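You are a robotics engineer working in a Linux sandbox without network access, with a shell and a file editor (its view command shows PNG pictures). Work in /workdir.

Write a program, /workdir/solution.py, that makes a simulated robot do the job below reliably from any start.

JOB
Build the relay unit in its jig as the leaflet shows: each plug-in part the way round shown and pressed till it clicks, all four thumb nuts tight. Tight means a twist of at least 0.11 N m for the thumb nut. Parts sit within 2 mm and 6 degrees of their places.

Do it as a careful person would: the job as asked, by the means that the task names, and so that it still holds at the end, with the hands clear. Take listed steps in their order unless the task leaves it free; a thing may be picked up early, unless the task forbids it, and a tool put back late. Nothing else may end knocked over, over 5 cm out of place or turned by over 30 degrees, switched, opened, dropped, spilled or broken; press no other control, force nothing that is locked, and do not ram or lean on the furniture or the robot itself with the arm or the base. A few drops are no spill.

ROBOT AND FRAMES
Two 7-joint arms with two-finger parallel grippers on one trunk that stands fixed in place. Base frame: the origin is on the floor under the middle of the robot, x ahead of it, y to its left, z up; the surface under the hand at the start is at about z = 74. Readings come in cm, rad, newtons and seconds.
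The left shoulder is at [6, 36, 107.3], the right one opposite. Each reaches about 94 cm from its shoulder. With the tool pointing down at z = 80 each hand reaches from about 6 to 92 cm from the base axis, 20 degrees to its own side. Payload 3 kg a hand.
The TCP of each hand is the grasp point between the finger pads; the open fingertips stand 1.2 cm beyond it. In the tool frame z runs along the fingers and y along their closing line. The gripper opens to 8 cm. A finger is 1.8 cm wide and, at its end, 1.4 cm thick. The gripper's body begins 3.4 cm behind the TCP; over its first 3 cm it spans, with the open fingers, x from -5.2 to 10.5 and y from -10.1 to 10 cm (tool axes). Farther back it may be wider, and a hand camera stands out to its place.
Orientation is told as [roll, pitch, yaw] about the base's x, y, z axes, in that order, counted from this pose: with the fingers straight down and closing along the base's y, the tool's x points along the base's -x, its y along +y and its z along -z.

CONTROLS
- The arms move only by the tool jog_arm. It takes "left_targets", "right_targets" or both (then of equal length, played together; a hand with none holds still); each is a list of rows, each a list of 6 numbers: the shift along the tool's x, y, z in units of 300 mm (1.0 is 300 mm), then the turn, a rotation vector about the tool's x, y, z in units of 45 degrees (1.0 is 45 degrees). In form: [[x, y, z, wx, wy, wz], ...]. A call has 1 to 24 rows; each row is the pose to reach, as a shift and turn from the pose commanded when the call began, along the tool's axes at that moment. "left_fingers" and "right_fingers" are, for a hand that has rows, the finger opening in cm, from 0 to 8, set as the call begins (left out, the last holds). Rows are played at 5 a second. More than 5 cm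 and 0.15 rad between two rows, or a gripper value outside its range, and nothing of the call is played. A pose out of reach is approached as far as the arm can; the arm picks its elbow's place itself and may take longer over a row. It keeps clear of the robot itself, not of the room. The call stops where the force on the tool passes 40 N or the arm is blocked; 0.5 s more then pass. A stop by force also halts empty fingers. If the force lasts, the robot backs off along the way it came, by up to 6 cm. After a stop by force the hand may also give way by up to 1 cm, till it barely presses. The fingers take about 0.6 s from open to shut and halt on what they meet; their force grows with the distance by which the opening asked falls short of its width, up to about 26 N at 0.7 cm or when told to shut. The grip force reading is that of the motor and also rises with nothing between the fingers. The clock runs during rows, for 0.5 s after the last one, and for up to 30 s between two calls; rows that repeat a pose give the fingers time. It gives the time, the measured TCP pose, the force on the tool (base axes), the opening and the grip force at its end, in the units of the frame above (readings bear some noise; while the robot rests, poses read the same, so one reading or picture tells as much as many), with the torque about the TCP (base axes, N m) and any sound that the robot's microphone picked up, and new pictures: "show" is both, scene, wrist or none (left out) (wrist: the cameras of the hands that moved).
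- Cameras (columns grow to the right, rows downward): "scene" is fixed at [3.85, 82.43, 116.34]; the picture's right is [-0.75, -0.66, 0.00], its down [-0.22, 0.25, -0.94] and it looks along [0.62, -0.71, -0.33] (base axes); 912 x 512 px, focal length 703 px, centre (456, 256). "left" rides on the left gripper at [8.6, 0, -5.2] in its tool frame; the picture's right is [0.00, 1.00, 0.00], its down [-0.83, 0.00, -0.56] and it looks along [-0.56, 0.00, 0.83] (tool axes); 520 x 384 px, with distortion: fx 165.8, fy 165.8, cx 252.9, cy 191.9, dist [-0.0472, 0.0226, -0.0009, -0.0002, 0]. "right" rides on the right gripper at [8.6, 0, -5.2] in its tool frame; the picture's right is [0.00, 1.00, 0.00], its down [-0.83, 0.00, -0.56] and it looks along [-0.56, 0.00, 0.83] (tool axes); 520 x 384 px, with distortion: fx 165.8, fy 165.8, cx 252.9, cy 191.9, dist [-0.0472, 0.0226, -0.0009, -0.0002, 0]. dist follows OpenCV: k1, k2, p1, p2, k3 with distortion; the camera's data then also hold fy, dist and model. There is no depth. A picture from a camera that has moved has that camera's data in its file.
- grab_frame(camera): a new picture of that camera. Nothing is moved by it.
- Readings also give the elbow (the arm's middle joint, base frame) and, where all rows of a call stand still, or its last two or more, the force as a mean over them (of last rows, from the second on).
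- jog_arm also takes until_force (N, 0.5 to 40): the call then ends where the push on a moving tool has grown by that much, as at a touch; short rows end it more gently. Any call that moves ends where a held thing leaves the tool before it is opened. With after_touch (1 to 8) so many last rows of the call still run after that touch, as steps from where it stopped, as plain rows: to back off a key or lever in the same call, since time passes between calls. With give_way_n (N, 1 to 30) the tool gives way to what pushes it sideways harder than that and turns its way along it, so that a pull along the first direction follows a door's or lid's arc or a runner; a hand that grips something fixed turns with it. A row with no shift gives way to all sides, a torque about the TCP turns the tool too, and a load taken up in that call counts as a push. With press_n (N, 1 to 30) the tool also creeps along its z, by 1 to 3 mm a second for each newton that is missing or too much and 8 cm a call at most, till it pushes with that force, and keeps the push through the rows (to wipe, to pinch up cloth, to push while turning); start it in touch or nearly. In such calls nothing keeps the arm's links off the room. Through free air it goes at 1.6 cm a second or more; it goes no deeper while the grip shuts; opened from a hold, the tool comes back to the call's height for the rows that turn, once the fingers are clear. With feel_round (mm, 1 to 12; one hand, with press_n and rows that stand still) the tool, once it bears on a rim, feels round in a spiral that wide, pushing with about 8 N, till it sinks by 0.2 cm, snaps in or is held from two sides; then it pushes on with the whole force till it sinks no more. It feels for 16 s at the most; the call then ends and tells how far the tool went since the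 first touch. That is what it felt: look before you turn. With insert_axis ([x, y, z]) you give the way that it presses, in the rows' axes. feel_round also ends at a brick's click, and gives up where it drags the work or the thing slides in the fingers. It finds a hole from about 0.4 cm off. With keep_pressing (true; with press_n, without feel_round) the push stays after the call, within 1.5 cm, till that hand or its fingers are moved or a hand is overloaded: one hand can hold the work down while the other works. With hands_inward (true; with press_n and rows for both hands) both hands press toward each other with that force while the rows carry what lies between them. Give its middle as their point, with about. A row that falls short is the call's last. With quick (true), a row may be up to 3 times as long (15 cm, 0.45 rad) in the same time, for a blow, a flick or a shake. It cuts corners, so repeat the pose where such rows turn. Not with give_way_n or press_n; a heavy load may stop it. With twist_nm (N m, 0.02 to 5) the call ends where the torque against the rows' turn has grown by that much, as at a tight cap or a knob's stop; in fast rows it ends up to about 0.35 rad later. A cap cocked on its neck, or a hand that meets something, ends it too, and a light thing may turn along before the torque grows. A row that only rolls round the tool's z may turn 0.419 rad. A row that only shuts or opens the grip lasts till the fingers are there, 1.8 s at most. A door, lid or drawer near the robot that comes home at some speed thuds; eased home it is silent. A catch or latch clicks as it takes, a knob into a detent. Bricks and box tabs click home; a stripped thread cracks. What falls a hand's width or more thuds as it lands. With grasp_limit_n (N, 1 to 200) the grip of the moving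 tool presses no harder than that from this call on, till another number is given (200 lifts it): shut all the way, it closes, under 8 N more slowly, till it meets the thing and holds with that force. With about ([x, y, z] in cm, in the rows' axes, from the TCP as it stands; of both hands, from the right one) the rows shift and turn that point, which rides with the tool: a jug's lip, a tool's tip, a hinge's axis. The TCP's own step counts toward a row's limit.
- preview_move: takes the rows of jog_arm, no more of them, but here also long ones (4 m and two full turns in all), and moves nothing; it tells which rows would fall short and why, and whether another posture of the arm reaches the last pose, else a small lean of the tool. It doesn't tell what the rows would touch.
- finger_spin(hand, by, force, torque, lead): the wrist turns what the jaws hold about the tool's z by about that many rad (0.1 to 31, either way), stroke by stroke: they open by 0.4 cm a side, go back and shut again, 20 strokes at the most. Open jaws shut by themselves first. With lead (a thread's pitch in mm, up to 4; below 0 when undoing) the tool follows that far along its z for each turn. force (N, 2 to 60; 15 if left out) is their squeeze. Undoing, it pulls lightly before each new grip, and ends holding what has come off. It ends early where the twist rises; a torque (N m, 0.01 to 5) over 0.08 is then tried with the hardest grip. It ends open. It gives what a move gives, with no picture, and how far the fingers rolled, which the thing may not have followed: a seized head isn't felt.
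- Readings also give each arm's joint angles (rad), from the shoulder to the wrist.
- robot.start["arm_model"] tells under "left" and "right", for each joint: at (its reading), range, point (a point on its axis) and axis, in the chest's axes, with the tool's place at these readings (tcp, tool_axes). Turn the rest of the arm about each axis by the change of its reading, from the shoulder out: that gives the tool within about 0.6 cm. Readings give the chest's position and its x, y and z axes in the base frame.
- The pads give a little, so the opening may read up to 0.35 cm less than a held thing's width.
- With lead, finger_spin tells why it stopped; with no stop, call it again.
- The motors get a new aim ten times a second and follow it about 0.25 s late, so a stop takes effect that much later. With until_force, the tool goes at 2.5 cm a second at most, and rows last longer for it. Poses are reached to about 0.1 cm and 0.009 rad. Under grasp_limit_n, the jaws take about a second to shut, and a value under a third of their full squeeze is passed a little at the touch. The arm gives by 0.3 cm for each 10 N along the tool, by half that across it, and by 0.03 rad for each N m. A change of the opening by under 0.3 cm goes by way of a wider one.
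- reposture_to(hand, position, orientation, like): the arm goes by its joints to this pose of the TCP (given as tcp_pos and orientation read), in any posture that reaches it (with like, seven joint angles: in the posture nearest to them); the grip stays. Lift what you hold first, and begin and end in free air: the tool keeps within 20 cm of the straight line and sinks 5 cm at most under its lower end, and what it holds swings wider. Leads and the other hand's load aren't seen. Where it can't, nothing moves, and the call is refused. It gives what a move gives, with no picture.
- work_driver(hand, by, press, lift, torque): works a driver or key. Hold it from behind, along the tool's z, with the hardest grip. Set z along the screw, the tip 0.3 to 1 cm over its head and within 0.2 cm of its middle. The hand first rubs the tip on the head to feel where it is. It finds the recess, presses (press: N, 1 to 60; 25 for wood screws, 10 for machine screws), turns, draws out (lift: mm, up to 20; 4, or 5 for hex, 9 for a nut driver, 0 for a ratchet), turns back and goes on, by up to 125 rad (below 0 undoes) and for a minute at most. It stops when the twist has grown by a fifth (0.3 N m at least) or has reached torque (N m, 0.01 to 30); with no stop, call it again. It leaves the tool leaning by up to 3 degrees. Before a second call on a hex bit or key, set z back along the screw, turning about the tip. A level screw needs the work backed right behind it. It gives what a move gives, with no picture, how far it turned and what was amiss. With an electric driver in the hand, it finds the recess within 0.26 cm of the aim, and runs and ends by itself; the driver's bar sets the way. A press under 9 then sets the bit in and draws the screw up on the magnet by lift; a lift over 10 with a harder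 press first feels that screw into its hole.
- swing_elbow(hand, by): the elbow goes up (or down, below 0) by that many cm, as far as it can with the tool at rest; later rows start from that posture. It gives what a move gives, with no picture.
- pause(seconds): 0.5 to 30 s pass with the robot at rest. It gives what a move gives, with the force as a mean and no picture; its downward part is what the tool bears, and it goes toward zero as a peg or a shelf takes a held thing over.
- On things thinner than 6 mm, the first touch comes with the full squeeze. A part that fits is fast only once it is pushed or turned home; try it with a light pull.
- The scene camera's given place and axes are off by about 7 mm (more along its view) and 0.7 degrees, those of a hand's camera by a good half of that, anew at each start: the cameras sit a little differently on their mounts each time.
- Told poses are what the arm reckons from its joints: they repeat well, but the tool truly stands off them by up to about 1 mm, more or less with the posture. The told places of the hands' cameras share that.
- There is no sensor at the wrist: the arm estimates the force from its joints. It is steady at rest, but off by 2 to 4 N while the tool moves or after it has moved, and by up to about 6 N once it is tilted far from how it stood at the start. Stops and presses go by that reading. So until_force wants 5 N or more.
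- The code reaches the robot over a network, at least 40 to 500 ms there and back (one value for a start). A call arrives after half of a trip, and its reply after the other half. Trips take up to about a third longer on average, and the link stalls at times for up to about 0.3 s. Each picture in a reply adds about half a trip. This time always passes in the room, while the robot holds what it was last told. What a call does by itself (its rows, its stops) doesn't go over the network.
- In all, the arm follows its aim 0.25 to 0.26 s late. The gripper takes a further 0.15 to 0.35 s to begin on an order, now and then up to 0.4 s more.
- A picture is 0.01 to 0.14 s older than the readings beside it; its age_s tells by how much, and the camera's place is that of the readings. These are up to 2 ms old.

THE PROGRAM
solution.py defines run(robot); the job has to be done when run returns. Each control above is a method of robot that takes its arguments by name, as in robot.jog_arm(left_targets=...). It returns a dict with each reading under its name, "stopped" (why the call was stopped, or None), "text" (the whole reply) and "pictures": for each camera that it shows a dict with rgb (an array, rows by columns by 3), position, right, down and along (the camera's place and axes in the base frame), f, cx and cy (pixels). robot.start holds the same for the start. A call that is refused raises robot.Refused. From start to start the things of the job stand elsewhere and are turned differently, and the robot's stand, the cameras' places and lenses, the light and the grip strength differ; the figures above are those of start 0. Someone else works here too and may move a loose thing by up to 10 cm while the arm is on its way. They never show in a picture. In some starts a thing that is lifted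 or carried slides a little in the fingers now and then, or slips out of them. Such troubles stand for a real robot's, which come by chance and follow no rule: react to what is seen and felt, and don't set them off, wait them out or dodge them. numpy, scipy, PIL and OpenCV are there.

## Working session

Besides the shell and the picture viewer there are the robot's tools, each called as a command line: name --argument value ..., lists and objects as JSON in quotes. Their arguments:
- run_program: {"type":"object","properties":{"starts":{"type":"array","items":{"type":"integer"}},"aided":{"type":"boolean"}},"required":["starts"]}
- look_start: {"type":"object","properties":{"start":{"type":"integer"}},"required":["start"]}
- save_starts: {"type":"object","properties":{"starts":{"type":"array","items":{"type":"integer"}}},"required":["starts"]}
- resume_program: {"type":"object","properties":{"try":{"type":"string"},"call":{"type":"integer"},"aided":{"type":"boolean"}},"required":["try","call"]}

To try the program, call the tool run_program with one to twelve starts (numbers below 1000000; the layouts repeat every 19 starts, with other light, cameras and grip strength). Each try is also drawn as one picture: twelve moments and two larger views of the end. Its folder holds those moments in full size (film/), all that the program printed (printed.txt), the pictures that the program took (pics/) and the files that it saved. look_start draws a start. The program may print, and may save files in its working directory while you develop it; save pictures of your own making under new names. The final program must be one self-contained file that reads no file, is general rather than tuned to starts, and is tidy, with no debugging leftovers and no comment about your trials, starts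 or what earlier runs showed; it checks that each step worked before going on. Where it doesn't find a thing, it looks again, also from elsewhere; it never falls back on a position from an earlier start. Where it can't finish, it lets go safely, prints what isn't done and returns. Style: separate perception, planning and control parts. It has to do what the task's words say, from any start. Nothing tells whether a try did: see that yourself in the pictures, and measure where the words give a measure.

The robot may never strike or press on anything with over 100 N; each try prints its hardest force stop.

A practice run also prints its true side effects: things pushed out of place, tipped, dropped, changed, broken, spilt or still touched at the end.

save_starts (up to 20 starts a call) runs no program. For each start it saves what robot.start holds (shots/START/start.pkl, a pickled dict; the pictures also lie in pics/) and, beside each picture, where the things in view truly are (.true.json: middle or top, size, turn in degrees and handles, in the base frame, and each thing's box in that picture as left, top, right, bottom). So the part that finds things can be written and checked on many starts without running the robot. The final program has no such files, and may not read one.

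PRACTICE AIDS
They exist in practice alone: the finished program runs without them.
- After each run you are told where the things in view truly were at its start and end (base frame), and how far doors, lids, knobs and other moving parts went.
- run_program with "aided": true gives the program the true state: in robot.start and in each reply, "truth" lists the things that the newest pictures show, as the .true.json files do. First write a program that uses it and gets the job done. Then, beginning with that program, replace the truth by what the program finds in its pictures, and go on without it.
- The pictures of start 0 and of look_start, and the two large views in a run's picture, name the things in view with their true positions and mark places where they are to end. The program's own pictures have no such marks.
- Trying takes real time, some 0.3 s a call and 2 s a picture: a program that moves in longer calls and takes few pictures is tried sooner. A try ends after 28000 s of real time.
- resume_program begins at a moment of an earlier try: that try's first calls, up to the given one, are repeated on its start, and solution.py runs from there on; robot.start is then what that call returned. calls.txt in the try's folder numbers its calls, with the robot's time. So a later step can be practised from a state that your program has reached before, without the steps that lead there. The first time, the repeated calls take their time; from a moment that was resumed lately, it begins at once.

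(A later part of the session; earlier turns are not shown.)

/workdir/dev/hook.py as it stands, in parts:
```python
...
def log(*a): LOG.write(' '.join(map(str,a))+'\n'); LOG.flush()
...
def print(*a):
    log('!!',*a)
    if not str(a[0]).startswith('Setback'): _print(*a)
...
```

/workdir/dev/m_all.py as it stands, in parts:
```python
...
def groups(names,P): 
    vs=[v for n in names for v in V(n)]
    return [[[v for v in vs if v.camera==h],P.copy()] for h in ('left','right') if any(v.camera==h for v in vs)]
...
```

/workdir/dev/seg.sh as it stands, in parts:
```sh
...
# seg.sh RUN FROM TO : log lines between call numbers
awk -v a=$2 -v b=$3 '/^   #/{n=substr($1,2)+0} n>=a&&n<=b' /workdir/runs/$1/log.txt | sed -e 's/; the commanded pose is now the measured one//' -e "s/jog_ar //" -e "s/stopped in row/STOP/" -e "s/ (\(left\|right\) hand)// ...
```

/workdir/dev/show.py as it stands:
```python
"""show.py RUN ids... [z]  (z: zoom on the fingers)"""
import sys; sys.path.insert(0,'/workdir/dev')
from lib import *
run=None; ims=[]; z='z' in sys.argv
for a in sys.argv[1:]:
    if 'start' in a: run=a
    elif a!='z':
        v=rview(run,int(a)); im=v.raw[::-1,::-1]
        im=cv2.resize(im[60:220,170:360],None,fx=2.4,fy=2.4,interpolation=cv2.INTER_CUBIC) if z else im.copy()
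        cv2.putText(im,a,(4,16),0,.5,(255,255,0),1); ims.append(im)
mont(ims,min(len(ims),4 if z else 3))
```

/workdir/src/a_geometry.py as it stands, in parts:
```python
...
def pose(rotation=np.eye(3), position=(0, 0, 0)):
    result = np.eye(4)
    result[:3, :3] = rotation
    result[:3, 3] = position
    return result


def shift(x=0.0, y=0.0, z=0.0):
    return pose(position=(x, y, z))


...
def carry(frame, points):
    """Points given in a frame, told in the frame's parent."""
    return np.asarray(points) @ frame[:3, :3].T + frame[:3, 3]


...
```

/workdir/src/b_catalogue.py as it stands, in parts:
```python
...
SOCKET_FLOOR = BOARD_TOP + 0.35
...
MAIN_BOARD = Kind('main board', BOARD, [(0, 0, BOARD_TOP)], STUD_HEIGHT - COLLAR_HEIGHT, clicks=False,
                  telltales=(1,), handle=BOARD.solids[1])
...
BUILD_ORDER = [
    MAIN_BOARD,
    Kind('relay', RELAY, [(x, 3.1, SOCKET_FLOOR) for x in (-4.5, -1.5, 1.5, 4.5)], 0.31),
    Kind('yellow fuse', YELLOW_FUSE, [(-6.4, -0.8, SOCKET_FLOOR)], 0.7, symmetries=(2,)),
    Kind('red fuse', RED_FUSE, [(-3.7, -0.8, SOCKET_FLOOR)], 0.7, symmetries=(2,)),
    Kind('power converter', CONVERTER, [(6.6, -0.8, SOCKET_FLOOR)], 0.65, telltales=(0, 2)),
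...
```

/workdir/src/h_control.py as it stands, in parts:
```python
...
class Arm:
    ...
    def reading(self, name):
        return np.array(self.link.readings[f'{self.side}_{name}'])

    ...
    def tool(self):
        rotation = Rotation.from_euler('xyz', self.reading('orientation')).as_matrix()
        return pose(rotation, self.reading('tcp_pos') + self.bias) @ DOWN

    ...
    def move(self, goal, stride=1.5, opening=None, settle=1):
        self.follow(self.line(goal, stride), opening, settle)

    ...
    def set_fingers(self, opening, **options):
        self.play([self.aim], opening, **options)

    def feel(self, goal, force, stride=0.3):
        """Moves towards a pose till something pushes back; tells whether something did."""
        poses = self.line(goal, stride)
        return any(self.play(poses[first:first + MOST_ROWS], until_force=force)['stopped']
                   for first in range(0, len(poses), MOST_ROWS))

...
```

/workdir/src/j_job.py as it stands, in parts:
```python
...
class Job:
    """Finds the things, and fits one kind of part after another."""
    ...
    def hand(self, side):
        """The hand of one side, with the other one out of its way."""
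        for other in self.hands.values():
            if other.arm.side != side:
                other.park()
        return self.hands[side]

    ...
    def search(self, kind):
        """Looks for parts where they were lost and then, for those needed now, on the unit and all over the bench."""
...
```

View /tmp/a.png

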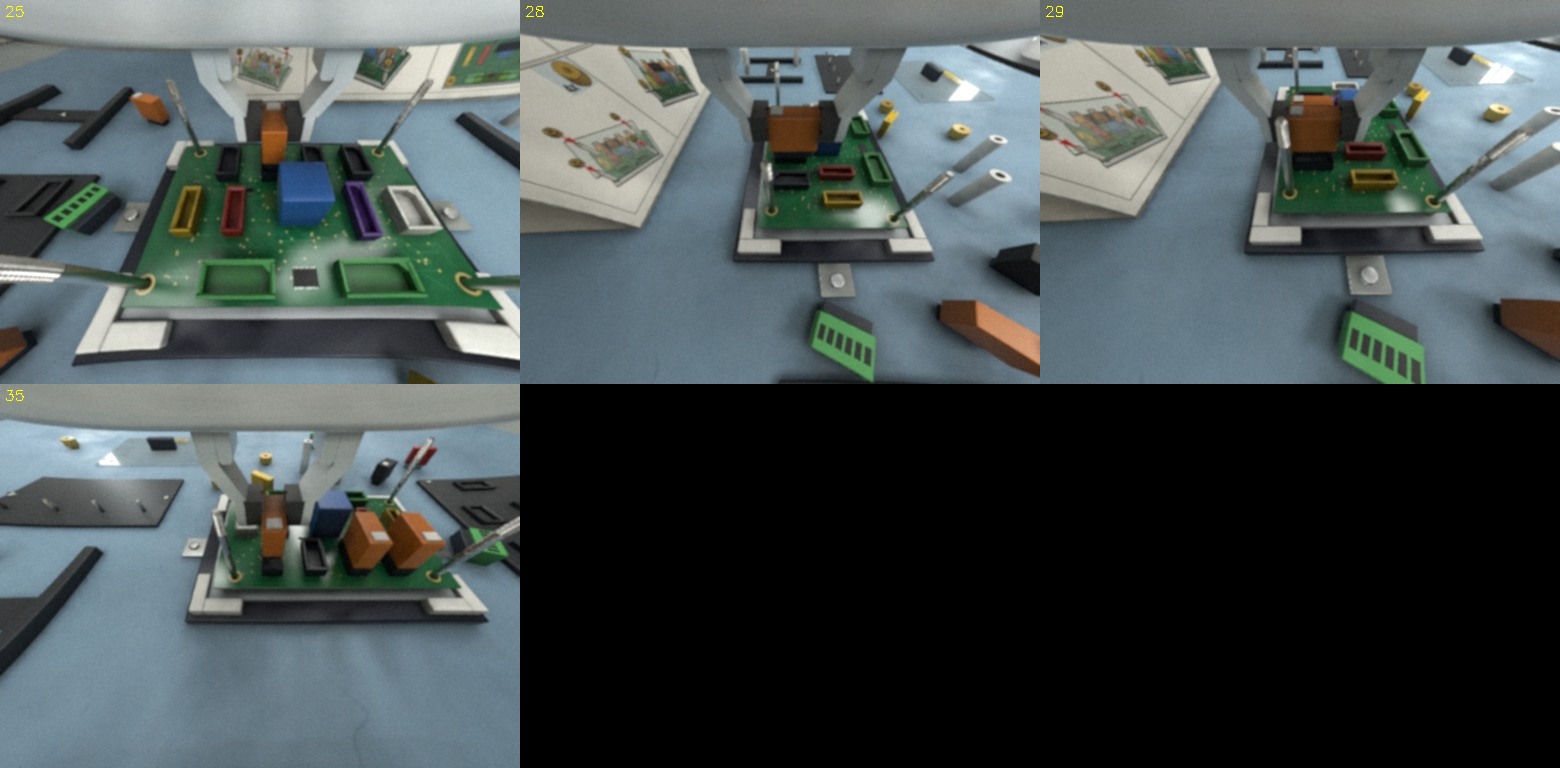

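```bash
cd /workdir && sed -n '92,124p' runs/020_start31/log.txt | grep -v "^   #1[23]" | cut -c1-175 | tail -22;  sed -n '125,185p' runs/020_start31/log.txt | sed 's/stopped in row//; s/the force on the tool changed by as much as was asked.*/TOUCH/; s/the commanded pose is now the measured one//' | cut -c1-250 | sed -n '1p;9,24p;32,45p'; python3 dev/show.py 020_start31 38 39 42 43 46 47
```

```text
  PLAN left relay [52.84  8.15 75.56] lean 0 -> (4.5, 3.1) cost 1.4 depth 1.50 w 1.25 tilts [0, 0] 1s
  confirm v [30, 31] q1.02 s1.02 [-0.02  0.05  0.01  0.02 -0.01 -0.7 ] [52.79  8.16 75.57] lean 0 mark 1.31
  inhand v32 s0.86 [ 0.03 -0.02  0.29 -0.15 -0.09  0.02] origin moved [ 0.03 -0.02  0.29]
  seat [ 0.07 -0.02 -0.08  0.05 -0.07 -0.07]
  inhand v33 s0.69 [ 0.02 -0.01  0.45 -0.01 -0.07 -0.  ] origin moved [ 0.02 -0.01  0.45]
  seat [ 0.08 -0.02 -0.06 -0.02 -0.04 -0.03]
  home False at [-0.18  0.4  -0.11  2.    0.29  0.71]
  inhand v34 s0.70 [ 0.03  0.   -0.01 -0.15 -0.15  0.03] origin moved [ 0.02  0.01 -0.01]
  seat [-0.09  0.07 -0.1   0.02 -0.02 -0.01]
   #141 t252 jog_ar l 2  [62.93, -10.43, 82.93] F [-0.7, 0.4, -1.3] Mz -0.22 w 1.2 44.9   
   #142 t254 jog_ar l 5  [62.92, -10.43, 80.65] F [0.9, -0.1, -0.7] Mz -0.01 w 1.2 44.9   
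  inhand v35 s0.76 [ 0.02  0.   -0.04 -0.01 -0.03  0.01] origin moved [ 0.02  0.   -0.04]
  seat [-0.12  0.07 -0.1   0.06  0.01  0.02]
   #144 t256 jog_ar l 3  [62.94, -10.43, 80.35] F [0.5, -1.0, -1.2] Mz -0.14 w 1.2 44.9   
   #145 t257 jog_ar l 7 {'until_force': 6} [62.92, -10.44, 80.11] F [-0.3, -0.8, 1.1] Mz -0.2 w 1.2 44.8 stopped in row 5 (left hand): the force on the tool changed by as much
   #146 t269 jog_ar l 3 {'press_n': 18, 'feel_round': 4} [62.93, -10.44, 79.67] F [1.3, 0.8, 1.3] Mz -0.19 w 1.2 44.6 stopped in row 3 (left hand): it sank and bears again, or
  home True at [ 0.04  0.22 -0.08  4.16 -0.09  0.5 ]
   #147 t270 jog_ar l 1 {'left_fingers': 1.65} [62.86, -10.48, 79.6] F [1.1, -0.1, -1.2] Mz -0.16 w 1.61 0.1   
   #148 t272 jog_ar l 6  [62.58, -10.53, 83.12] F [-0.5, 0.0, -2.2] Mz -0.15 w 1.61 0.0   
== relay after call 148, t 272 real 315
  PLAN left relay [40.32  1.18 75.54] lean 0 -> (1.5, 3.1) cost 1.9 depth 1.50 w 1.25 tilts [0, 0] 0s
   #160 t290 jog_ar l 23  [63.43, -7.47, 82.33] F [0.3, -1.1, 1.0] Mz -0.26 w 1.22 45.0   
  inhand v38 s0.82 [ 0.05 -0.03  0.02 -0.01 -0.16 -0.12] origin moved [ 0.04 -0.03  0.02]
  seat [ 0.   -0.06 -0.09  0.02  0.05  0.13]
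   #162 t292 jog_ar l 5  [63.41, -7.43, 79.99] F [1.3, 0.5, -0.8] Mz -0.09 w 1.22 45.2   
  inhand v39 s0.88 [ 0.03 -0.   -0.01  0.04 -0.06 -0.1 ] origin moved [ 0.03 -0.01 -0.01]
  seat [ 0.01 -0.07 -0.07  0.05  0.06  0.16]
   #164 t294 jog_ar l 3  [63.4, -7.46, 79.7] F [-1.3, -1.0, -0.3] Mz -0.05 w 1.22 45.3   
   #165 t295 jog_ar l 8 {'until_force': 6} [63.41, -7.44, 79.54] F [-0.7, -1.0, -3.0] Mz -0.18 w 1.22 45.2  4 (left hand): TOUCH
  home True at [-0.01 -0.01  0.36 -0.26 -0.26  0.15]
   #166 t296 jog_ar l 1 {'left_fingers': 1.67} [63.45, -7.47, 79.68] F [-0.5, -2.3, 0.5] Mz -0.2 w 1.72 0.0  pop, pop 
   #167 t298 jog_ar l 6  [63.42, -7.44, 83.16] F [0.9, 1.6, -1.3] Mz -0.23 w 1.72 0.2   
== yellow fuse after call 167, t 298 real 338
  PLAN right yellow fuse [ 51.34 -11.36  75.42] lean 0 -> (-6.4, -0.8) cost 4.0 depth 1.20 w 2.85 tilts [0, 0] 1s
   #169 t305 jog_ar l 24  [38.17, 58.05, 102.27] F [-0.6, 0.8, -1.3] Mz -0.15 w 1.72 0.1   
   #170 t306 jog_ar l 1  [38.03, 57.99, 102.0] F [-1.2, 0.3, -1.1] Mz 0.05 w 1.72 0.0   
   #172 t311 jog_ar r 24 {'right_fingers': 3.75} [46.11, -6.75, 90.51] F [-1.8, 1.7, -0.3] Mz -0.21 w 3.72 0.0   
   #183 t325 jog_ar r 13  [59.52, 0.42, 82.71] F [-0.6, 0.5, -1.6] Mz -0.22 w 2.81 44.3   
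  inhand v42 s0.73 [ 0.01  0.   -0.03 -0.03  0.01  0.02] origin moved [ 0.01  0.   -0.03]
  seat [ 0.1   0.02 -0.05  0.13  0.1  -0.04]
   #185 t327 jog_ar r 5  [59.55, 0.26, 80.36] F [-0.1, 1.6, -0.3] Mz -0.05 w 2.81 44.8   
  inhand v43 s0.69 [ 0.01 -0.   -0.   -0.05 -0.04  0.02] origin moved [ 0.01  0.   -0.  ]
  seat [ 0.11  0.02 -0.03  0.04  0.06  0.  ]
   #187 t329 jog_ar r 3  [59.56, 0.23, 80.1] F [-1.2, 1.3, 0.3] Mz -0.02 w 2.81 45.1   
   #188 t331 jog_ar r 10 {'until_force': 6} [59.59, 0.36, 79.13] F [-0.8, 1.8, 0.5] Mz 0.04 w 2.81 45.4  9 (right hand): TOUCH
  home True at [-0.06  0.03 -0.04 -0.   -0.12 -0.29]
   #189 t332 jog_ar r 1 {'right_fingers': 3.26} [59.6, 0.31, 79.14] F [0.3, 1.0, -0.8] Mz 0.04 w 3.22 0.1   
   #190 t334 jog_ar r 6  [59.6, 0.31, 82.35] F [-0.5, 2.5, -1.4] Mz 0.06 w 3.22 0.1   
== red fuse after call 190, t 334 real 365
  PLAN left red fuse [42.84 12.21 75.36] lean 0 -> (-3.7, -0.8) cost 1.5 depth 1.50 w 0.85 tilts [0, 0] 0s
   #192 t340 jog_ar r 23  [38.11, -58.01, 102.04] F [-0.1, 3.1, -0.6] Mz -0.04 w 3.22 0.0   
```

View /tmp/a.png

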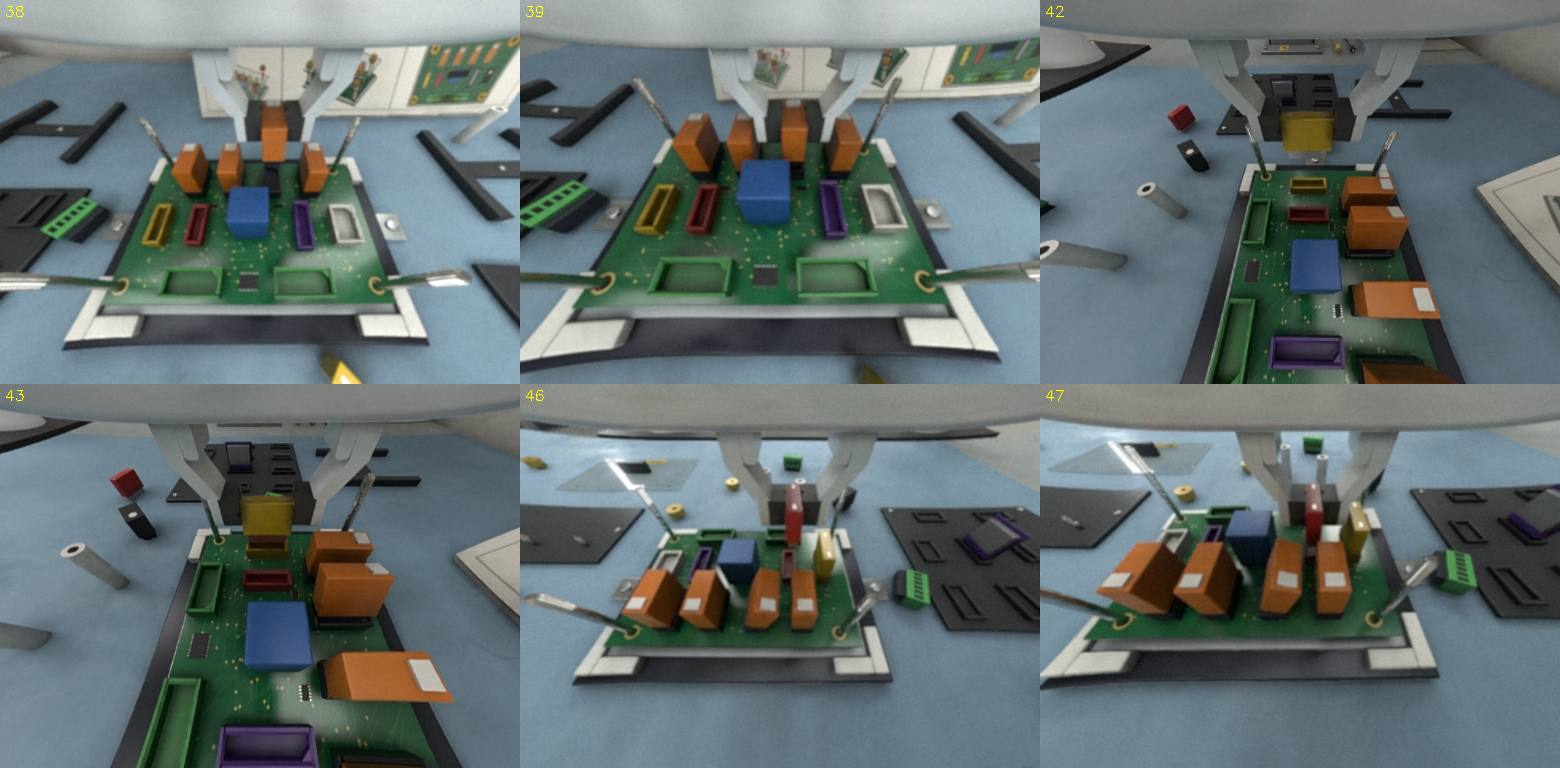

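```bash
cd /workdir && grep -H " pop" runs/*/log.txt | sed 's/runs.//; s/.log.txt: *//; s/stopped in row.*tool got//; s/stopped in row.*measured one//' | cut -c1-170; echo; cat runs/01[3-9]*/log.txt runs/02*/log.txt | grep "^   #" | grep -o "\b\(snap\|click\|pop\|crack\|thud\|clack\|clink\|knock\|tick\|scrape\)[a-z]*" | sort | uniq -c; grep -h "heard" runs/020_start31/calls.txt | head -3
```

```text
013_start17#141 t332 jog_ar l 1 {'left_fingers': 1.67} [63.53, -2.55, 79.2] F [0.4, -0.8, -0.2] Mz -0.04 w 1.72 0.0  pop, pop 
015_start1#156 t285 jog_ar r 1 {'right_fingers': 1.68} [63.34, -9.4, 79.1] F [-0.8, 1.7, -0.8] Mz -0.09 w 1.73 0.0  pop 
015_start1#296 t537 jog_ar l 1 {'left_fingers': 1.07} [59.58, -14.39, 79.23] F [0.4, -2.0, 1.0] Mz 0.06 w 1.02 0.2  pop 
015_start13#162 t327 jog_ar l 1 {'left_fingers': 1.7} [73.39, 0.61, 79.15] F [-0.9, 0.0, 0.1] Mz 0.0 w 1.74 0.0  pop, pop 
015_start5#132 t250 jog_ar l 1 {'left_fingers': 1.68} [63.18, -7.51, 79.11] F [-1.8, -0.2, 1.8] Mz 0.24 w 1.73 0.0  pop, pop 
015_start8#226 t450 jog_ar r 1 {'right_fingers': 1.67} [68.28, 0.48, 79.43] F [-0.2, 0.9, 1.9] Mz 0.02 w 1.7 0.0  pop 
015_start8#310 t606 jog_ar l 1 {'left_fingers': 1.1} [64.65, -4.49, 79.39] F [-2.1, 3.9, -2.1] Mz -0.14 w 1.12 0.1  pop 
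018_start22#654 t1226 jog_ar l 1 {'left_fingers': 1.07} [59.66, -4.49, 80.11] F [-0.3, 0.4, -1.4] Mz 0.19 w 1.1 0.0  pop 
019_start21#676 t1518 jog_ar l 1 {'left_fingers': 1.28} [59.52, -7.19, 78.74] F [0.4, -0.9, -1.9] Mz 0.13 w 1.31 0.0  pop 
019_start21#1011 t2244 jog_ar l 1 {'left_fingers': 1.07} [59.4, -14.58, 79.39] F [-1.8, -0.8, -3.2] Mz -0.11 w 1.03 0.2  pop 
019_start25#589 t1022 jog_ar l 1 {'left_fingers': 1.08} [59.56, -4.57, 79.44] F [0.7, 2.7, 1.8] Mz -0.06 w 1.12 0.0  pop 
019_start32#331 t548 jog_ar r 1 {'right_fingers': 1.3} [69.66, 2.76, 78.83] F [-0.6, -0.5, 1.0] Mz -0.03 w 1.33 0.0  pop 
020_start31#166 t296 jog_ar l 1 {'left_fingers': 1.67} [63.45, -7.47, 79.68] F [-0.5, -2.3, 0.5] Mz -0.2 w 1.72 0.0  pop, pop 
020_start31#210 t367 jog_ar l 1 {'left_fingers': 1.28} [59.55, -2.45, 78.94] F [-1.8, -1.7, -0.1] Mz -0.06 w 1.33 0.0  pop 
020_start39#272 t599 jog_ar l 1 {'left_fingers': 1.08} [59.74, -14.7, 79.58] F [-1.0, 1.0, 0.5] Mz 0.04 w 1.05 0.0  pop 

     19 pop
    425 snap
     26 thud
```

```bash
cd /workdir
cat > solution.py <<'E'
import numpy as np, time
def run(robot):
    f=open('log.txt','w'); s=[1]
    def go(w,move=False,**k):
        s[0]*=-1
        r=robot.jog_arm(left_targets=[[0,0,0.00002*s[0]*move,0,0,0]],left_fingers=w,**({'right_targets':[[0,0,0.01*s[0],0,0,0]]} if move else {}),**k); return r
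    def trace(name,w,**k):
        t0=robot.pause(seconds=0.5)['time_s']; r=go(w,True,**k); out=[(round(r['time_s']-t0,2),r['left_gripper_width'])]
        for _ in range(3):
            r=robot.preview_move(left_targets=[[0,0,0,0,0,0]])
            if 'left_gripper_width' in r: out.append((round(r['time_s']-t0,2),r['left_gripper_width']))
        r=robot.pause(seconds=1); out.append((round(r['time_s']-t0,2),r['left_gripper_width'],r['left_finger_force']))
        print(name,w,out,file=f,flush=True)
    for i in range(14):
        go(0); trace('from0',1.67)
    for i in range(8):
        go(0); trace('soft',1.0); trace('  then',1.56)
    for i in range(8):
        go(0); trace('from0',1.53)
    for i in range(8):
        go(0); trace('from0',1.40)
    for i in range(8):
        go(0,grasp_limit_n=5); trace('limit5',1.67)
    print(robot.preview_move(left_targets=[[0,0,0,0,0,0]]).keys(), robot.grab_frame(camera='left').keys(),file=f)
E
```

```text
(no output)
```

resume_program --try "020_start31" --call 87 --aided true

```text
start 31: the program ran to its end; ended at 454 s after 372 calls; force stops 0; side effects: none; picture: runs/021_start31/film.png
truly, at the start (base frame, cm): main board middle [85.5, 17.2, 76.1], turned 15.0 degrees; long spacer middle [61.8, -35.3, 76.0], turned -67.0 degrees; long spacer middle [44.7, -5.3, 76.0], turned -125.0 degrees; long spacer middle [71.7, -31.1, 76.0], turned -114.0 degrees; long spacer middle [47.7, -1.0, 76.0], turned 105.0 degrees; guard cover middle [36.4, -29.0, 75.0], turned -88.0 degrees; plug-in relay middle [52.8, 8.2, 75.5], turned 56.0 degrees; plug-in relay middle [40.3, 1.3, 75.5], turned 162.0 degrees; plug-in relay middle [77.1, 33.6, 75.5], turned -84.0 degrees; plug-in relay middle [72.6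, 8.4, 75.5], turned -22.0 degrees; red fuse middle [42.8, 12.3, 75.3], turned 165.0 degrees; yellow fuse middle [51.3, -11.3, 75.3], turned -41.0 degrees; logic card middle [55.8, 17.6, 76.2], turned -90.0 degrees; power converter middle [47.3, 5.1, 75.3], turned -139.0 degrees; terminal plug middle [34.9, -1.5, 75.2], turned 76.0 degrees; terminal plug middle [60.6, 8.6, 74.7], turned -23.0 degrees
truly, at the end (base frame, cm): main board middle [60.3, -6.1, 77.5], turned -90.0 degrees; long spacer middle [61.8, -35.3, 76.0], turned -67.0 degrees; long spacer middle [44.7, -5.3, 76.0], turned -125.0 degrees; long spacer middle [71.7, -31.1, 76.0], turned -114.0 degrees; long spacer middle [47.7, -1.0, 76.0], turned 105.0 degrees; guard cover middle [36.4, -29.0, 75.0], turned -88.0 degrees; plug-in relay middle [52.8, 8.2, 75.5], turned 56.0 degrees; plug-in relay middle [40.3, 1.3, 75.5], turned 162.0 degrees; plug-in relay middle [77.1, 33.6, 75.5], turned -84.0 degrees; plug-in relay middle [72.6, 8.4, 75.5], turned -22.0 degrees; red fuse middle [42.8, 12.3, 75.3], turned 165.0 degrees; yellow fuse middle [51.3, -11.3, 75.3], turned -41.0 degrees; logic card middle [55.8, 17.6, 76.2], turned -90.0 degrees; power converter middle [47.3, 5.1, 75.3], turned -139.0 degrees; terminal plug middle [34.9, -1.5, 75.2], turned 76.0 degrees; terminal plug middle [60.6, 8.6, 74.7], turned -23.0 degrees
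```

```bash
cd /workdir && sed 's/[(),]//g' runs/021_start31/log.txt | cut -c1-600
```

```text
from0 1.67 [1.3 1.72 3.1 1.72 0.0]
from0 1.67 [1.3 1.72 3.1 1.72 0.1]
from0 1.67 [1.3 1.72 3.2 1.72 0.0]
from0 1.67 [1.3 1.72 3.2 1.72 0.1]
from0 1.67 [1.2 1.72 3.1 1.72 0.1]
from0 1.67 [1.3 1.72 3.2 1.72 0.0]
from0 1.67 [1.3 1.72 3.2 1.72 0.1]
from0 1.67 [1.3 1.72 3.1 1.72 0.2]
from0 1.67 [1.3 1.72 3.1 1.72 0.0]
from0 1.67 [1.3 1.72 3.2 1.72 0.0]
from0 1.67 [1.5 1.72 3.4 1.72 0.0]
from0 1.67 [1.3 1.72 3.2 1.72 0.1]
from0 1.67 [1.3 1.72 3.2 1.72 0.1]
from0 1.67 [1.3 1.72 3.2 1.72 0.1]
soft 1.0 [1.3 1.25 3.1 1.25 19.4]
  then 1.56 [1.3 1.56 3.1 1.56 0.1]
soft 1.0 [1.3 1.25 3.1 1.25 19.0]
  then 1.56 [1.3 1.56 3.2 1.56 0.1]
soft 1.0 [1.2 1.25 3.1 1.25 19.5]
  then 1.56 [1.3 1.56 3.1 1.56 0.1]
soft 1.0 [1.2 1.25 3.1 1.25 19.7]
  then 1.56 [1.3 1.56 3.1 1.56 0.0]
soft 1.0 [1.3 1.25 3.2 1.25 19.6]
  then 1.56 [1.3 1.56 3.2 1.56 0.2]
soft 1.0 [1.3 1.25 3.2 1.25 19.9]
  then 1.56 [1.3 1.56 3.2 1.56 0.0]
soft 1.0 [1.2 1.25 3.3 1.25 18.9]
  then 1.56 [1.3 1.56 3.1 1.56 0.1]
soft 1.0 [1.3 1.25 3.2 1.25 19.1]
  then 1.56 [1.3 1.56 3.2 1.56 0.1]
from0 1.53 [1.3 1.51 3.2 1.51 0.2]
from0 1.53 [1.3 1.51 3.2 1.51 0.1]
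from0 1.53 [1.4 1.51 3.2 1.51 0.1]
from0 1.53 [1.3 1.51 3.1 1.51 0.1]
from0 1.53 [1.3 1.51 3.2 1.51 0.1]
from0 1.53 [1.3 1.51 3.2 1.51 0.1]
from0 1.53 [1.3 1.51 3.2 1.51 0.0]
from0 1.53 [1.2 1.51 3.1 1.51 0.0]
from0 1.4 [1.2 1.38 3.3 1.38 0.0]
from0 1.4 [1.3 1.38 3.1 1.38 0.0]
from0 1.4 [1.3 1.38 3.2 1.38 0.1]
from0 1.4 [1.3 1.4 3.2 1.4 0.0]
from0 1.4 [1.2 1.35 3.1 1.35 0.0]
from0 1.4 [1.4 1.35 3.2 1.35 0.1]
from0 1.4 [1.4 1.4 3.3 1.4 0.1]
from0 1.4 [1.4 1.38 3.3 1.38 0.0]
limit5 1.67 [1.3 1.69 3.2 1.69 0.1]
limit5 1.67 [1.5 2.29 3.4 1.56 0.0]
limit5 1.67 [1.3 1.98 3.2 1.61 0.0]
limit5 1.67 [1.2 1.69 3.1 1.69 0.2]
limit5 1.67 [1.4 1.98 3.4 1.56 0.0]
limit5 1.67 [1.7 1.56 3.7 1.77 0.0]
limit5 1.67 [1.3 1.66 3.2 1.66 0.1]
limit5 1.67 [1.3 1.69 3.2 1.69 0.0]
dict_keys['stopped' 'text' 'every row is in reach' 'truth' 'pictures'] dict_keys['stopped' 'text' 'taken' 'truth' 'pictures']
```

```bash
cd /workdir && cat > /tmp/t7.py <<'E'
import glob,re,collections
rows=[]
for f in sorted(glob.glob('/workdir/runs/01[3-9]*/log.txt')+glob.glob('/workdir/runs/020*/log.txt')):
    L=open(f).read().splitlines(); done=[]
    for i,l in enumerate(L):
        m=re.search(r'PLAN \w+ (.*?) \[.*-> \((-?[\d.]+), (-?[\d.]+)\).*depth ([\d.]+) w ([\d.]+)',l)
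        if m: cur=m.groups()
        if 'home True' in l and cur[0] in('relay','red fuse','logic card'):
            x=float(cur[1]); n=sum(abs(x-d)<3.1 for d,y in done if y==cur[2]); 
            w=re.search(r"fingers': ([\d.]+).* w ([\d.]+)",L[i+1])
            if w and n and float(cur[4])<2: rows.append((cur[0],n,cur[3],float(w.group(2)),L[i+1].count('pop')))
        if 'home True' in l: done.append((float(cur[1]),cur[2]))
G=collections.defaultdict(list)
for r in rows: G[r[:3]].append('%.2f%s'%(r[3],'*'*r[4]))
for k in sorted(G): print(k,' '.join(sorted(G[k])))
E
python3 /tmp/t7.py
```

```text
('logic card', 1, '0.75') 1.10*
('logic card', 1, '1.20') 1.14
('logic card', 1, '1.50') 1.02 1.02* 1.03 1.03 1.03 1.03* 1.04 1.04 1.04 1.05 1.05 1.05 1.05 1.05* 1.06 1.12 1.12* 1.12* 1.13 1.13 1.13 1.14 1.14 1.14 1.14 1.14 1.15 1.15 1.15 1.15 1.15 1.15 1.15 1.15 1.16 1.16 1.16
('red fuse', 1, '0.75') 1.23
('red fuse', 1, '1.20') 1.33
('red fuse', 1, '1.50') 1.22 1.22 1.22 1.22 1.22 1.23 1.23 1.23 1.23 1.23 1.23 1.23 1.24 1.24 1.24 1.25 1.25 1.25 1.25 1.25 1.31* 1.32 1.32 1.32 1.33 1.33 1.33 1.33 1.33 1.33 1.33 1.33 1.33 1.33 1.33* 1.33* 1.34 1.34 1.34 1.34 1.34 1.37
('relay', 1, '0.90') 1.60 1.71
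('relay', 1, '1.20') 1.73
('relay', 1, '1.50') 1.63 1.63 1.63 1.63 1.64 1.64 1.71 1.71 1.71 1.71 1.73 1.73 1.73 1.75
('relay', 2, '1.20') 1.73 1.74
('relay', 2, '1.50') 1.62 1.63 1.63 1.63 1.63 1.63 1.63 1.63 1.63 1.64 1.64 1.64 1.64 1.65 1.65 1.66 1.66 1.70* 1.71 1.72 1.72 1.72** 1.72** 1.73 1.73 1.73 1.73 1.73* 1.73** 1.74 1.74 1.74 1.74 1.74** 1.75 1.76
```

```bash
cd /workdir && grep -h -B3 " pop" runs/0[12]*/log.txt | grep -v "^--\|seat \[" | sed 's/stopped in row.*tool got/TOUCH/; s/stopped in row.*measured one/SANK/; s/jog_ar//; s/the .* tool went since the first touch://; s/[ ,]\+/ /g' | cut -c1-140; python3 - <<'E'
import glob,re,collections
c=collections.Counter()
for f in sorted(glob.glob('/workdir/runs/01[3-9]*/log.txt')+glob.glob('/workdir/runs/020*/log.txt')):
    L=open(f).read().splitlines()
    for i,l in enumerate(L):
        m=re.search(r'PLAN \w+ (.*?) \[',l)
        if m: k=m.group(1)
        if 'home True' in l and 'snap' in L[i-1]: c[k,'feel_round' in L[i-1]]+=1
print(c)
E
```

```text
 #139 t329 l 3 [63.55 -2.56 79.75] F [1.2 1.1 0.2] Mz -0.11 w 1.22 43.8 
 #140 t331 l 8 {'until_force': 6} [63.54 -2.54 79.2] F [0.3 -0.5 0.8] Mz 0.0 w 1.22 44.0 TOUCH snap 
 home True at [ 0.03 0.04 0.01 -0.04 0.22 0.24]
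 #141 t332 l 1 {'left_fingers': 1.67} [63.53 -2.55 79.2] F [0.4 -0.8 -0.2] Mz -0.04 w 1.72 0.0 pop pop 
 #154 t281 r 3 [63.39 -9.41 79.64] F [-0.7 1.8 -1.1] Mz -0.02 w 1.23 38.3 
 #155 t284 r 8 {'until_force': 6} [63.33 -9.39 79.11] F [-0.6 1.4 -0.9] Mz -0.1 w 1.23 38.0 TOUCH snap 
 home True at [-0.01 -0.03 -0.04 0.29 -0.11 0.12]
 #156 t285 r 1 {'right_fingers': 1.68} [63.34 -9.4 79.1] F [-0.8 1.7 -0.8] Mz -0.09 w 1.73 0.0 pop 
 #294 t533 l 3 [59.68 -14.41 80.13] F [0.9 -1.3 0.2] Mz 0.1 w 0.62 37.8 
 #295 t536 l 10 {'until_force': 6} [59.59 -14.39 79.23] F [0.7 -1.6 1.1] Mz 0.15 w 0.62 38.2 TOUCH snap 
 home True at [-0.01 -0.03 0.04 -0.26 -0.23 -0.09]
 #296 t537 l 1 {'left_fingers': 1.07} [59.58 -14.39 79.23] F [0.4 -2.0 1.0] Mz 0.06 w 1.02 0.2 pop 
 #160 t322 l 3 [73.44 0.58 79.67] F [-0.2 -0.2 -0.1] Mz -0.02 w 1.25 30.0 
 #161 t325 l 8 {'until_force': 6} [73.44 0.59 79.15] F [-0.4 -0.4 0.0] Mz 0.0 w 1.25 29.9 TOUCH snap 
 home True at [ 0.02 0.04 0.03 0.02 -0.06 0.15]
 #162 t327 l 1 {'left_fingers': 1.7} [73.39 0.61 79.15] F [-0.9 0.0 0.1] Mz 0.0 w 1.74 0.0 pop pop 
 #130 t246 l 3 [63.28 -7.49 79.68] F [0.1 -1.5 0.7] Mz 0.08 w 1.23 35.8 
 #131 t248 l 8 {'until_force': 6} [63.26 -7.48 79.1] F [-1.8 0.3 2.5] Mz 0.2 w 1.23 35.9 TOUCH snap 
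 home True at [ 0.01 0.04 -0.01 0.01 -0.21 0.17]
 #132 t250 l 1 {'left_fingers': 1.68} [63.18 -7.51 79.11] F [-1.8 -0.2 1.8] Mz 0.24 w 1.73 0.0 pop pop 
 #224 t446 r 3 [68.25 0.41 80.02] F [-0.7 0.5 1.5] Mz 0.12 w 1.22 35.2 
 #225 t448 r 8 {'until_force': 6} [68.31 0.44 79.44] F [0.3 1.9 4.3] Mz 0.03 w 1.22 34.8 TOUCH snap 
 home True at [ 0.01 -0. -0.02 -0.04 -0.04 -0.14]
 #226 t450 r 1 {'right_fingers': 1.67} [68.28 0.48 79.43] F [-0.2 0.9 1.9] Mz 0.02 w 1.7 0.0 pop 
 #308 t601 l 3 [64.58 -4.53 80.22] F [-0.3 2.8 -0.9] Mz -0.12 w 0.65 34.7 
 #309 t604 l 10 {'until_force': 6} [64.56 -4.56 79.4] F [-1.3 2.8 -1.8] Mz -0.07 w 0.65 35.4 TOUCH snap 
 home True at [-0. -0.02 0.1 -0.23 0.3 -0.15]
 #310 t606 l 1 {'left_fingers': 1.1} [64.65 -4.49 79.39] F [-2.1 3.9 -2.1] Mz -0.14 w 1.12 0.1 pop 
 #652 t1222 l 3 [59.65 -4.53 81.06] F [1.5 0.2 -1.3] Mz 0.24 w 0.62 35.9 
 #653 t1224 l 10 {'until_force': 6} [59.65 -4.52 80.14] F [-0.7 0.8 -1.0] Mz 0.26 w 0.62 35.9 TOUCH snap 
 home True at [ 0.05 -0.03 -0.03 0.16 0.04 -0.26]
 #654 t1226 l 1 {'left_fingers': 1.07} [59.66 -4.49 80.11] F [-0.3 0.4 -1.4] Mz 0.19 w 1.1 0.0 pop 
 #674 t1513 l 3 [59.54 -7.22 79.82] F [-0.6 -1.0 -2.2] Mz 0.11 w 0.83 43.7 
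 #675 t1517 l 10 {'until_force': 6} [59.52 -7.2 78.75] F [0.6 -1.4 -1.6] Mz 0.17 w 0.83 43.6 TOUCH snap 
 home True at [ 0.04 0.04 -0.05 -0.04 -0.04 -0.51]
 #676 t1518 l 1 {'left_fingers': 1.28} [59.52 -7.19 78.74] F [0.4 -0.9 -1.9] Mz 0.13 w 1.31 0.0 pop 
 #1009 t2239 l 3 [59.43 -14.58 80.54] F [-1.3 0.0 -2.8] Mz -0.07 w 0.62 44.2 
 #1010 t2242 l 10 {'until_force': 6} [59.41 -14.58 79.38] F [-1.8 -0.6 1.8] Mz -0.1 w 0.62 43.7 snap 
 home True at [ 0.03 -0.03 -0.23 -0.02 -0.18 -0.04]
 #1011 t2244 l 1 {'left_fingers': 1.07} [59.4 -14.58 79.39] F [-1.8 -0.8 -3.2] Mz -0.11 w 1.03 0.2 pop 
 #587 t1018 l 10 {'until_force': 6} [59.59 -4.57 79.91] F [-0.4 1.3 1.8] Mz -0.06 w 0.63 35.2 TOUCH 
 #588 t1020 l 3 {'press_n': 18 'feel_round': 4} [59.57 -4.57 79.45] F [1.3 2.6 3.0] Mz 0.03 w 0.63 34.6 SANK snap [-0.01 0.02 -0.07]
 home True at [ 0.03 0. -0.04 0.1 -0.07 -0.13]
 #589 t1022 l 1 {'left_fingers': 1.08} [59.56 -4.57 79.44] F [0.7 2.7 1.8] Mz -0.06 w 1.12 0.0 pop 
 #329 t544 r 3 [69.62 2.79 79.73] F [0.6 0.3 0.3] Mz 0.03 w 0.85 29.6 
 #330 t546 r 10 {'until_force': 6} [69.54 2.75 78.83] F [-1.2 0.9 1.6] Mz 0.04 w 0.85 28.9 TOUCH snap 
 home True at [ 0. -0.04 -0.02 -0.14 -0.09 0.35]
 #331 t548 r 1 {'right_fingers': 1.3} [69.66 2.76 78.83] F [-0.6 -0.5 1.0] Mz -0.03 w 1.33 0.0 pop 
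 #164 t294 l 3 [63.4 -7.46 79.7] F [-1.3 -1.0 -0.3] Mz -0.05 w 1.22 45.3 
 #165 t295 l 8 {'until_force': 6} [63.41 -7.44 79.54] F [-0.7 -1.0 -3.0] Mz -0.18 w 1.22 45.2 TOUCH snap 
 home True at [-0.01 -0.01 0.36 -0.26 -0.26 0.15]
 #166 t296 l 1 {'left_fingers': 1.67} [63.45 -7.47 79.68] F [-0.5 -2.3 0.5] Mz -0.2 w 1.72 0.0 pop pop 
 #208 t363 l 3 [59.5 -2.52 79.91] F [-0.7 -2.1 0.3] Mz 0.04 w 0.83 45.6 
 #209 t365 l 10 {'until_force': 6} [59.55 -2.45 78.95] F [-0.2 0.9 -1.0] Mz -0.06 w 0.83 45.6 TOUCH snap 
 home True at [0.02 0.01 0.01 0.13 0.16 0.11]
 #210 t367 l 1 {'left_fingers': 1.28} [59.55 -2.45 78.94] F [-1.8 -1.7 -0.1] Mz -0.06 w 1.33 0.0 pop 
 #270 t594 l 10 {'until_force': 6} [59.75 -14.69 80.07] F [-1.8 -1.0 0.2] Mz 0.01 w 0.63 25.5 TOUCH 
 #271 t597 l 3 {'press_n': 18 'feel_round': 4} [59.69 -14.65 79.62] F [-2.5 -1.5 2.3] Mz 0.15 w 0.63 26.4 SANK snap [-0.03 0.05 -0.4]
 home True at [-0.06 0.03 0.11 -0.01 -0.26 0.16]
 #272 t599 l 1 {'left_fingers': 1.08} [59.74 -14.7 79.58] F [-1.0 1.0 0.5] Mz 0.04 w 1.05 0.0 pop 
Counter({('relay', False): 121, ('relay', True): 60, ('terminal plug', False): 44, ('red fuse', False): 34, ('logic card', False): 31, ('terminal plug', True): 31, ('power converter', True): 25, ('yellow fuse', True): 22, ('yellow fuse', False): 22, ('power converter', False): 17, ('red fuse', True): 10, ('logic card', True): 8})
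```

```bash
cd /workdir && ls runs/020_start39/v/state2*; cat > dev/x_pop.py <<'E'

def fit_all(job,kind):
    if kind is not MAIN_BOARD: return
    sc=job.scene; hand=job.hands['left']; arm=hand.arm; arm.aim=arm.tool; S=arm.link.sounds; K={k.name:k for k in BUILD_ORDER}
    R0=pose(arm.tool[:3,:3]); T0=arm.tool
    def at(x,y,z): return shift(*carry(sc.jig,(x,y,z)))@R0
    def heard():
        s=' '.join(S).replace('heard:',''); S.clear(); return s
    def press(name,x,y,top):
        arm.move(shift(z=sc.jig[2,3]+8-arm.aim[2,3])@arm.aim); arm.move(at(x,y,8),opening=0); arm.move(at(x,y,SOCKET_FLOOR+top+1.2+.8)); heard()
        arm.feel(at(x,y,SOCKET_FLOOR+top+.7),9,.15); return '%s:%s(%.2f)'%(name,heard(),arm.tool[2,3]-sc.jig[2,3]-SOCKET_FLOOR-top-1.2)
    sets={'card':((3.6,-.8,3.17,.62),[('card',3.45,-.8,3.46),('conv',6.4,-.8,2.57)]),
          'relay':((1.5,3.1,2.88,1.23),[('own',1.5,3.1,2.9),('l',-1.5,3.1,2.9),('r',4.5,3.1,2.9)]),
          'fuse':((-3.7,-.8,2.66,.84),[('red',-3.7,-.8,2.68),('yel',-6.4,-.8,2.68)])}
    arm.set_fingers(1.08); log('X first',heard()); log('X',[press(*p) for p in sets['card'][1]])
    for name,((x,y,top,w),P) in sets.items():
        for slack,off in [(s,o) for s in (.2,.32,.5) for o in (0,.1,-.1,.2,-.2)]+[(.7,0),(.9,0),(1.1,0),(1.3,0)][:4 if name!='relay' else 1]:
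            z=SOCKET_FLOOR+top-.3
            arm.move(shift(z=sc.jig[2,3]+8-arm.aim[2,3])@arm.aim); arm.move(at(x,y,8),opening=w+.4); arm.move(at(x,y,z+1.8),settle=2)
            hit=arm.feel(at(x,y,z),8); a=heard()
            if hit and arm.tool[2,3]-sc.jig[2,3]-z>.5: log('X',name,'blocked',a); continue
            arm.set_fingers(0); b=heard(); F0=arm.reading('force'); arm.move(at(x+off,y,z)); c=heard(); F=arm.reading('force')-F0; p0=arm.tool[:3,3]
            arm.set_fingers(arm.opening+slack); d=heard(); ww=arm.opening; dp=arm.tool[:3,3]-p0; arm.move(arm.aim@shift(z=-3.5),1.0); e=heard()
            log('X',name,slack,off,'w',ww,'dF',F.round(1),'sprang',dp[:2],'down',a,'shut',b,'push',c,'open',d,'up',e,[press(*p) for p in P] if a+b+c+d+e else '')
Job.fit_all=fit_all
E
grep "== logic" runs/020_start39/log.txt
```

```text
runs/020_start39/v/state204.pkl
runs/020_start39/v/state225.pkl
runs/020_start39/v/state250.pkl
runs/020_start39/v/state273.pkl
runs/020_start39/v/state292.pkl
== logic card after call 250, t 553 real 464
```

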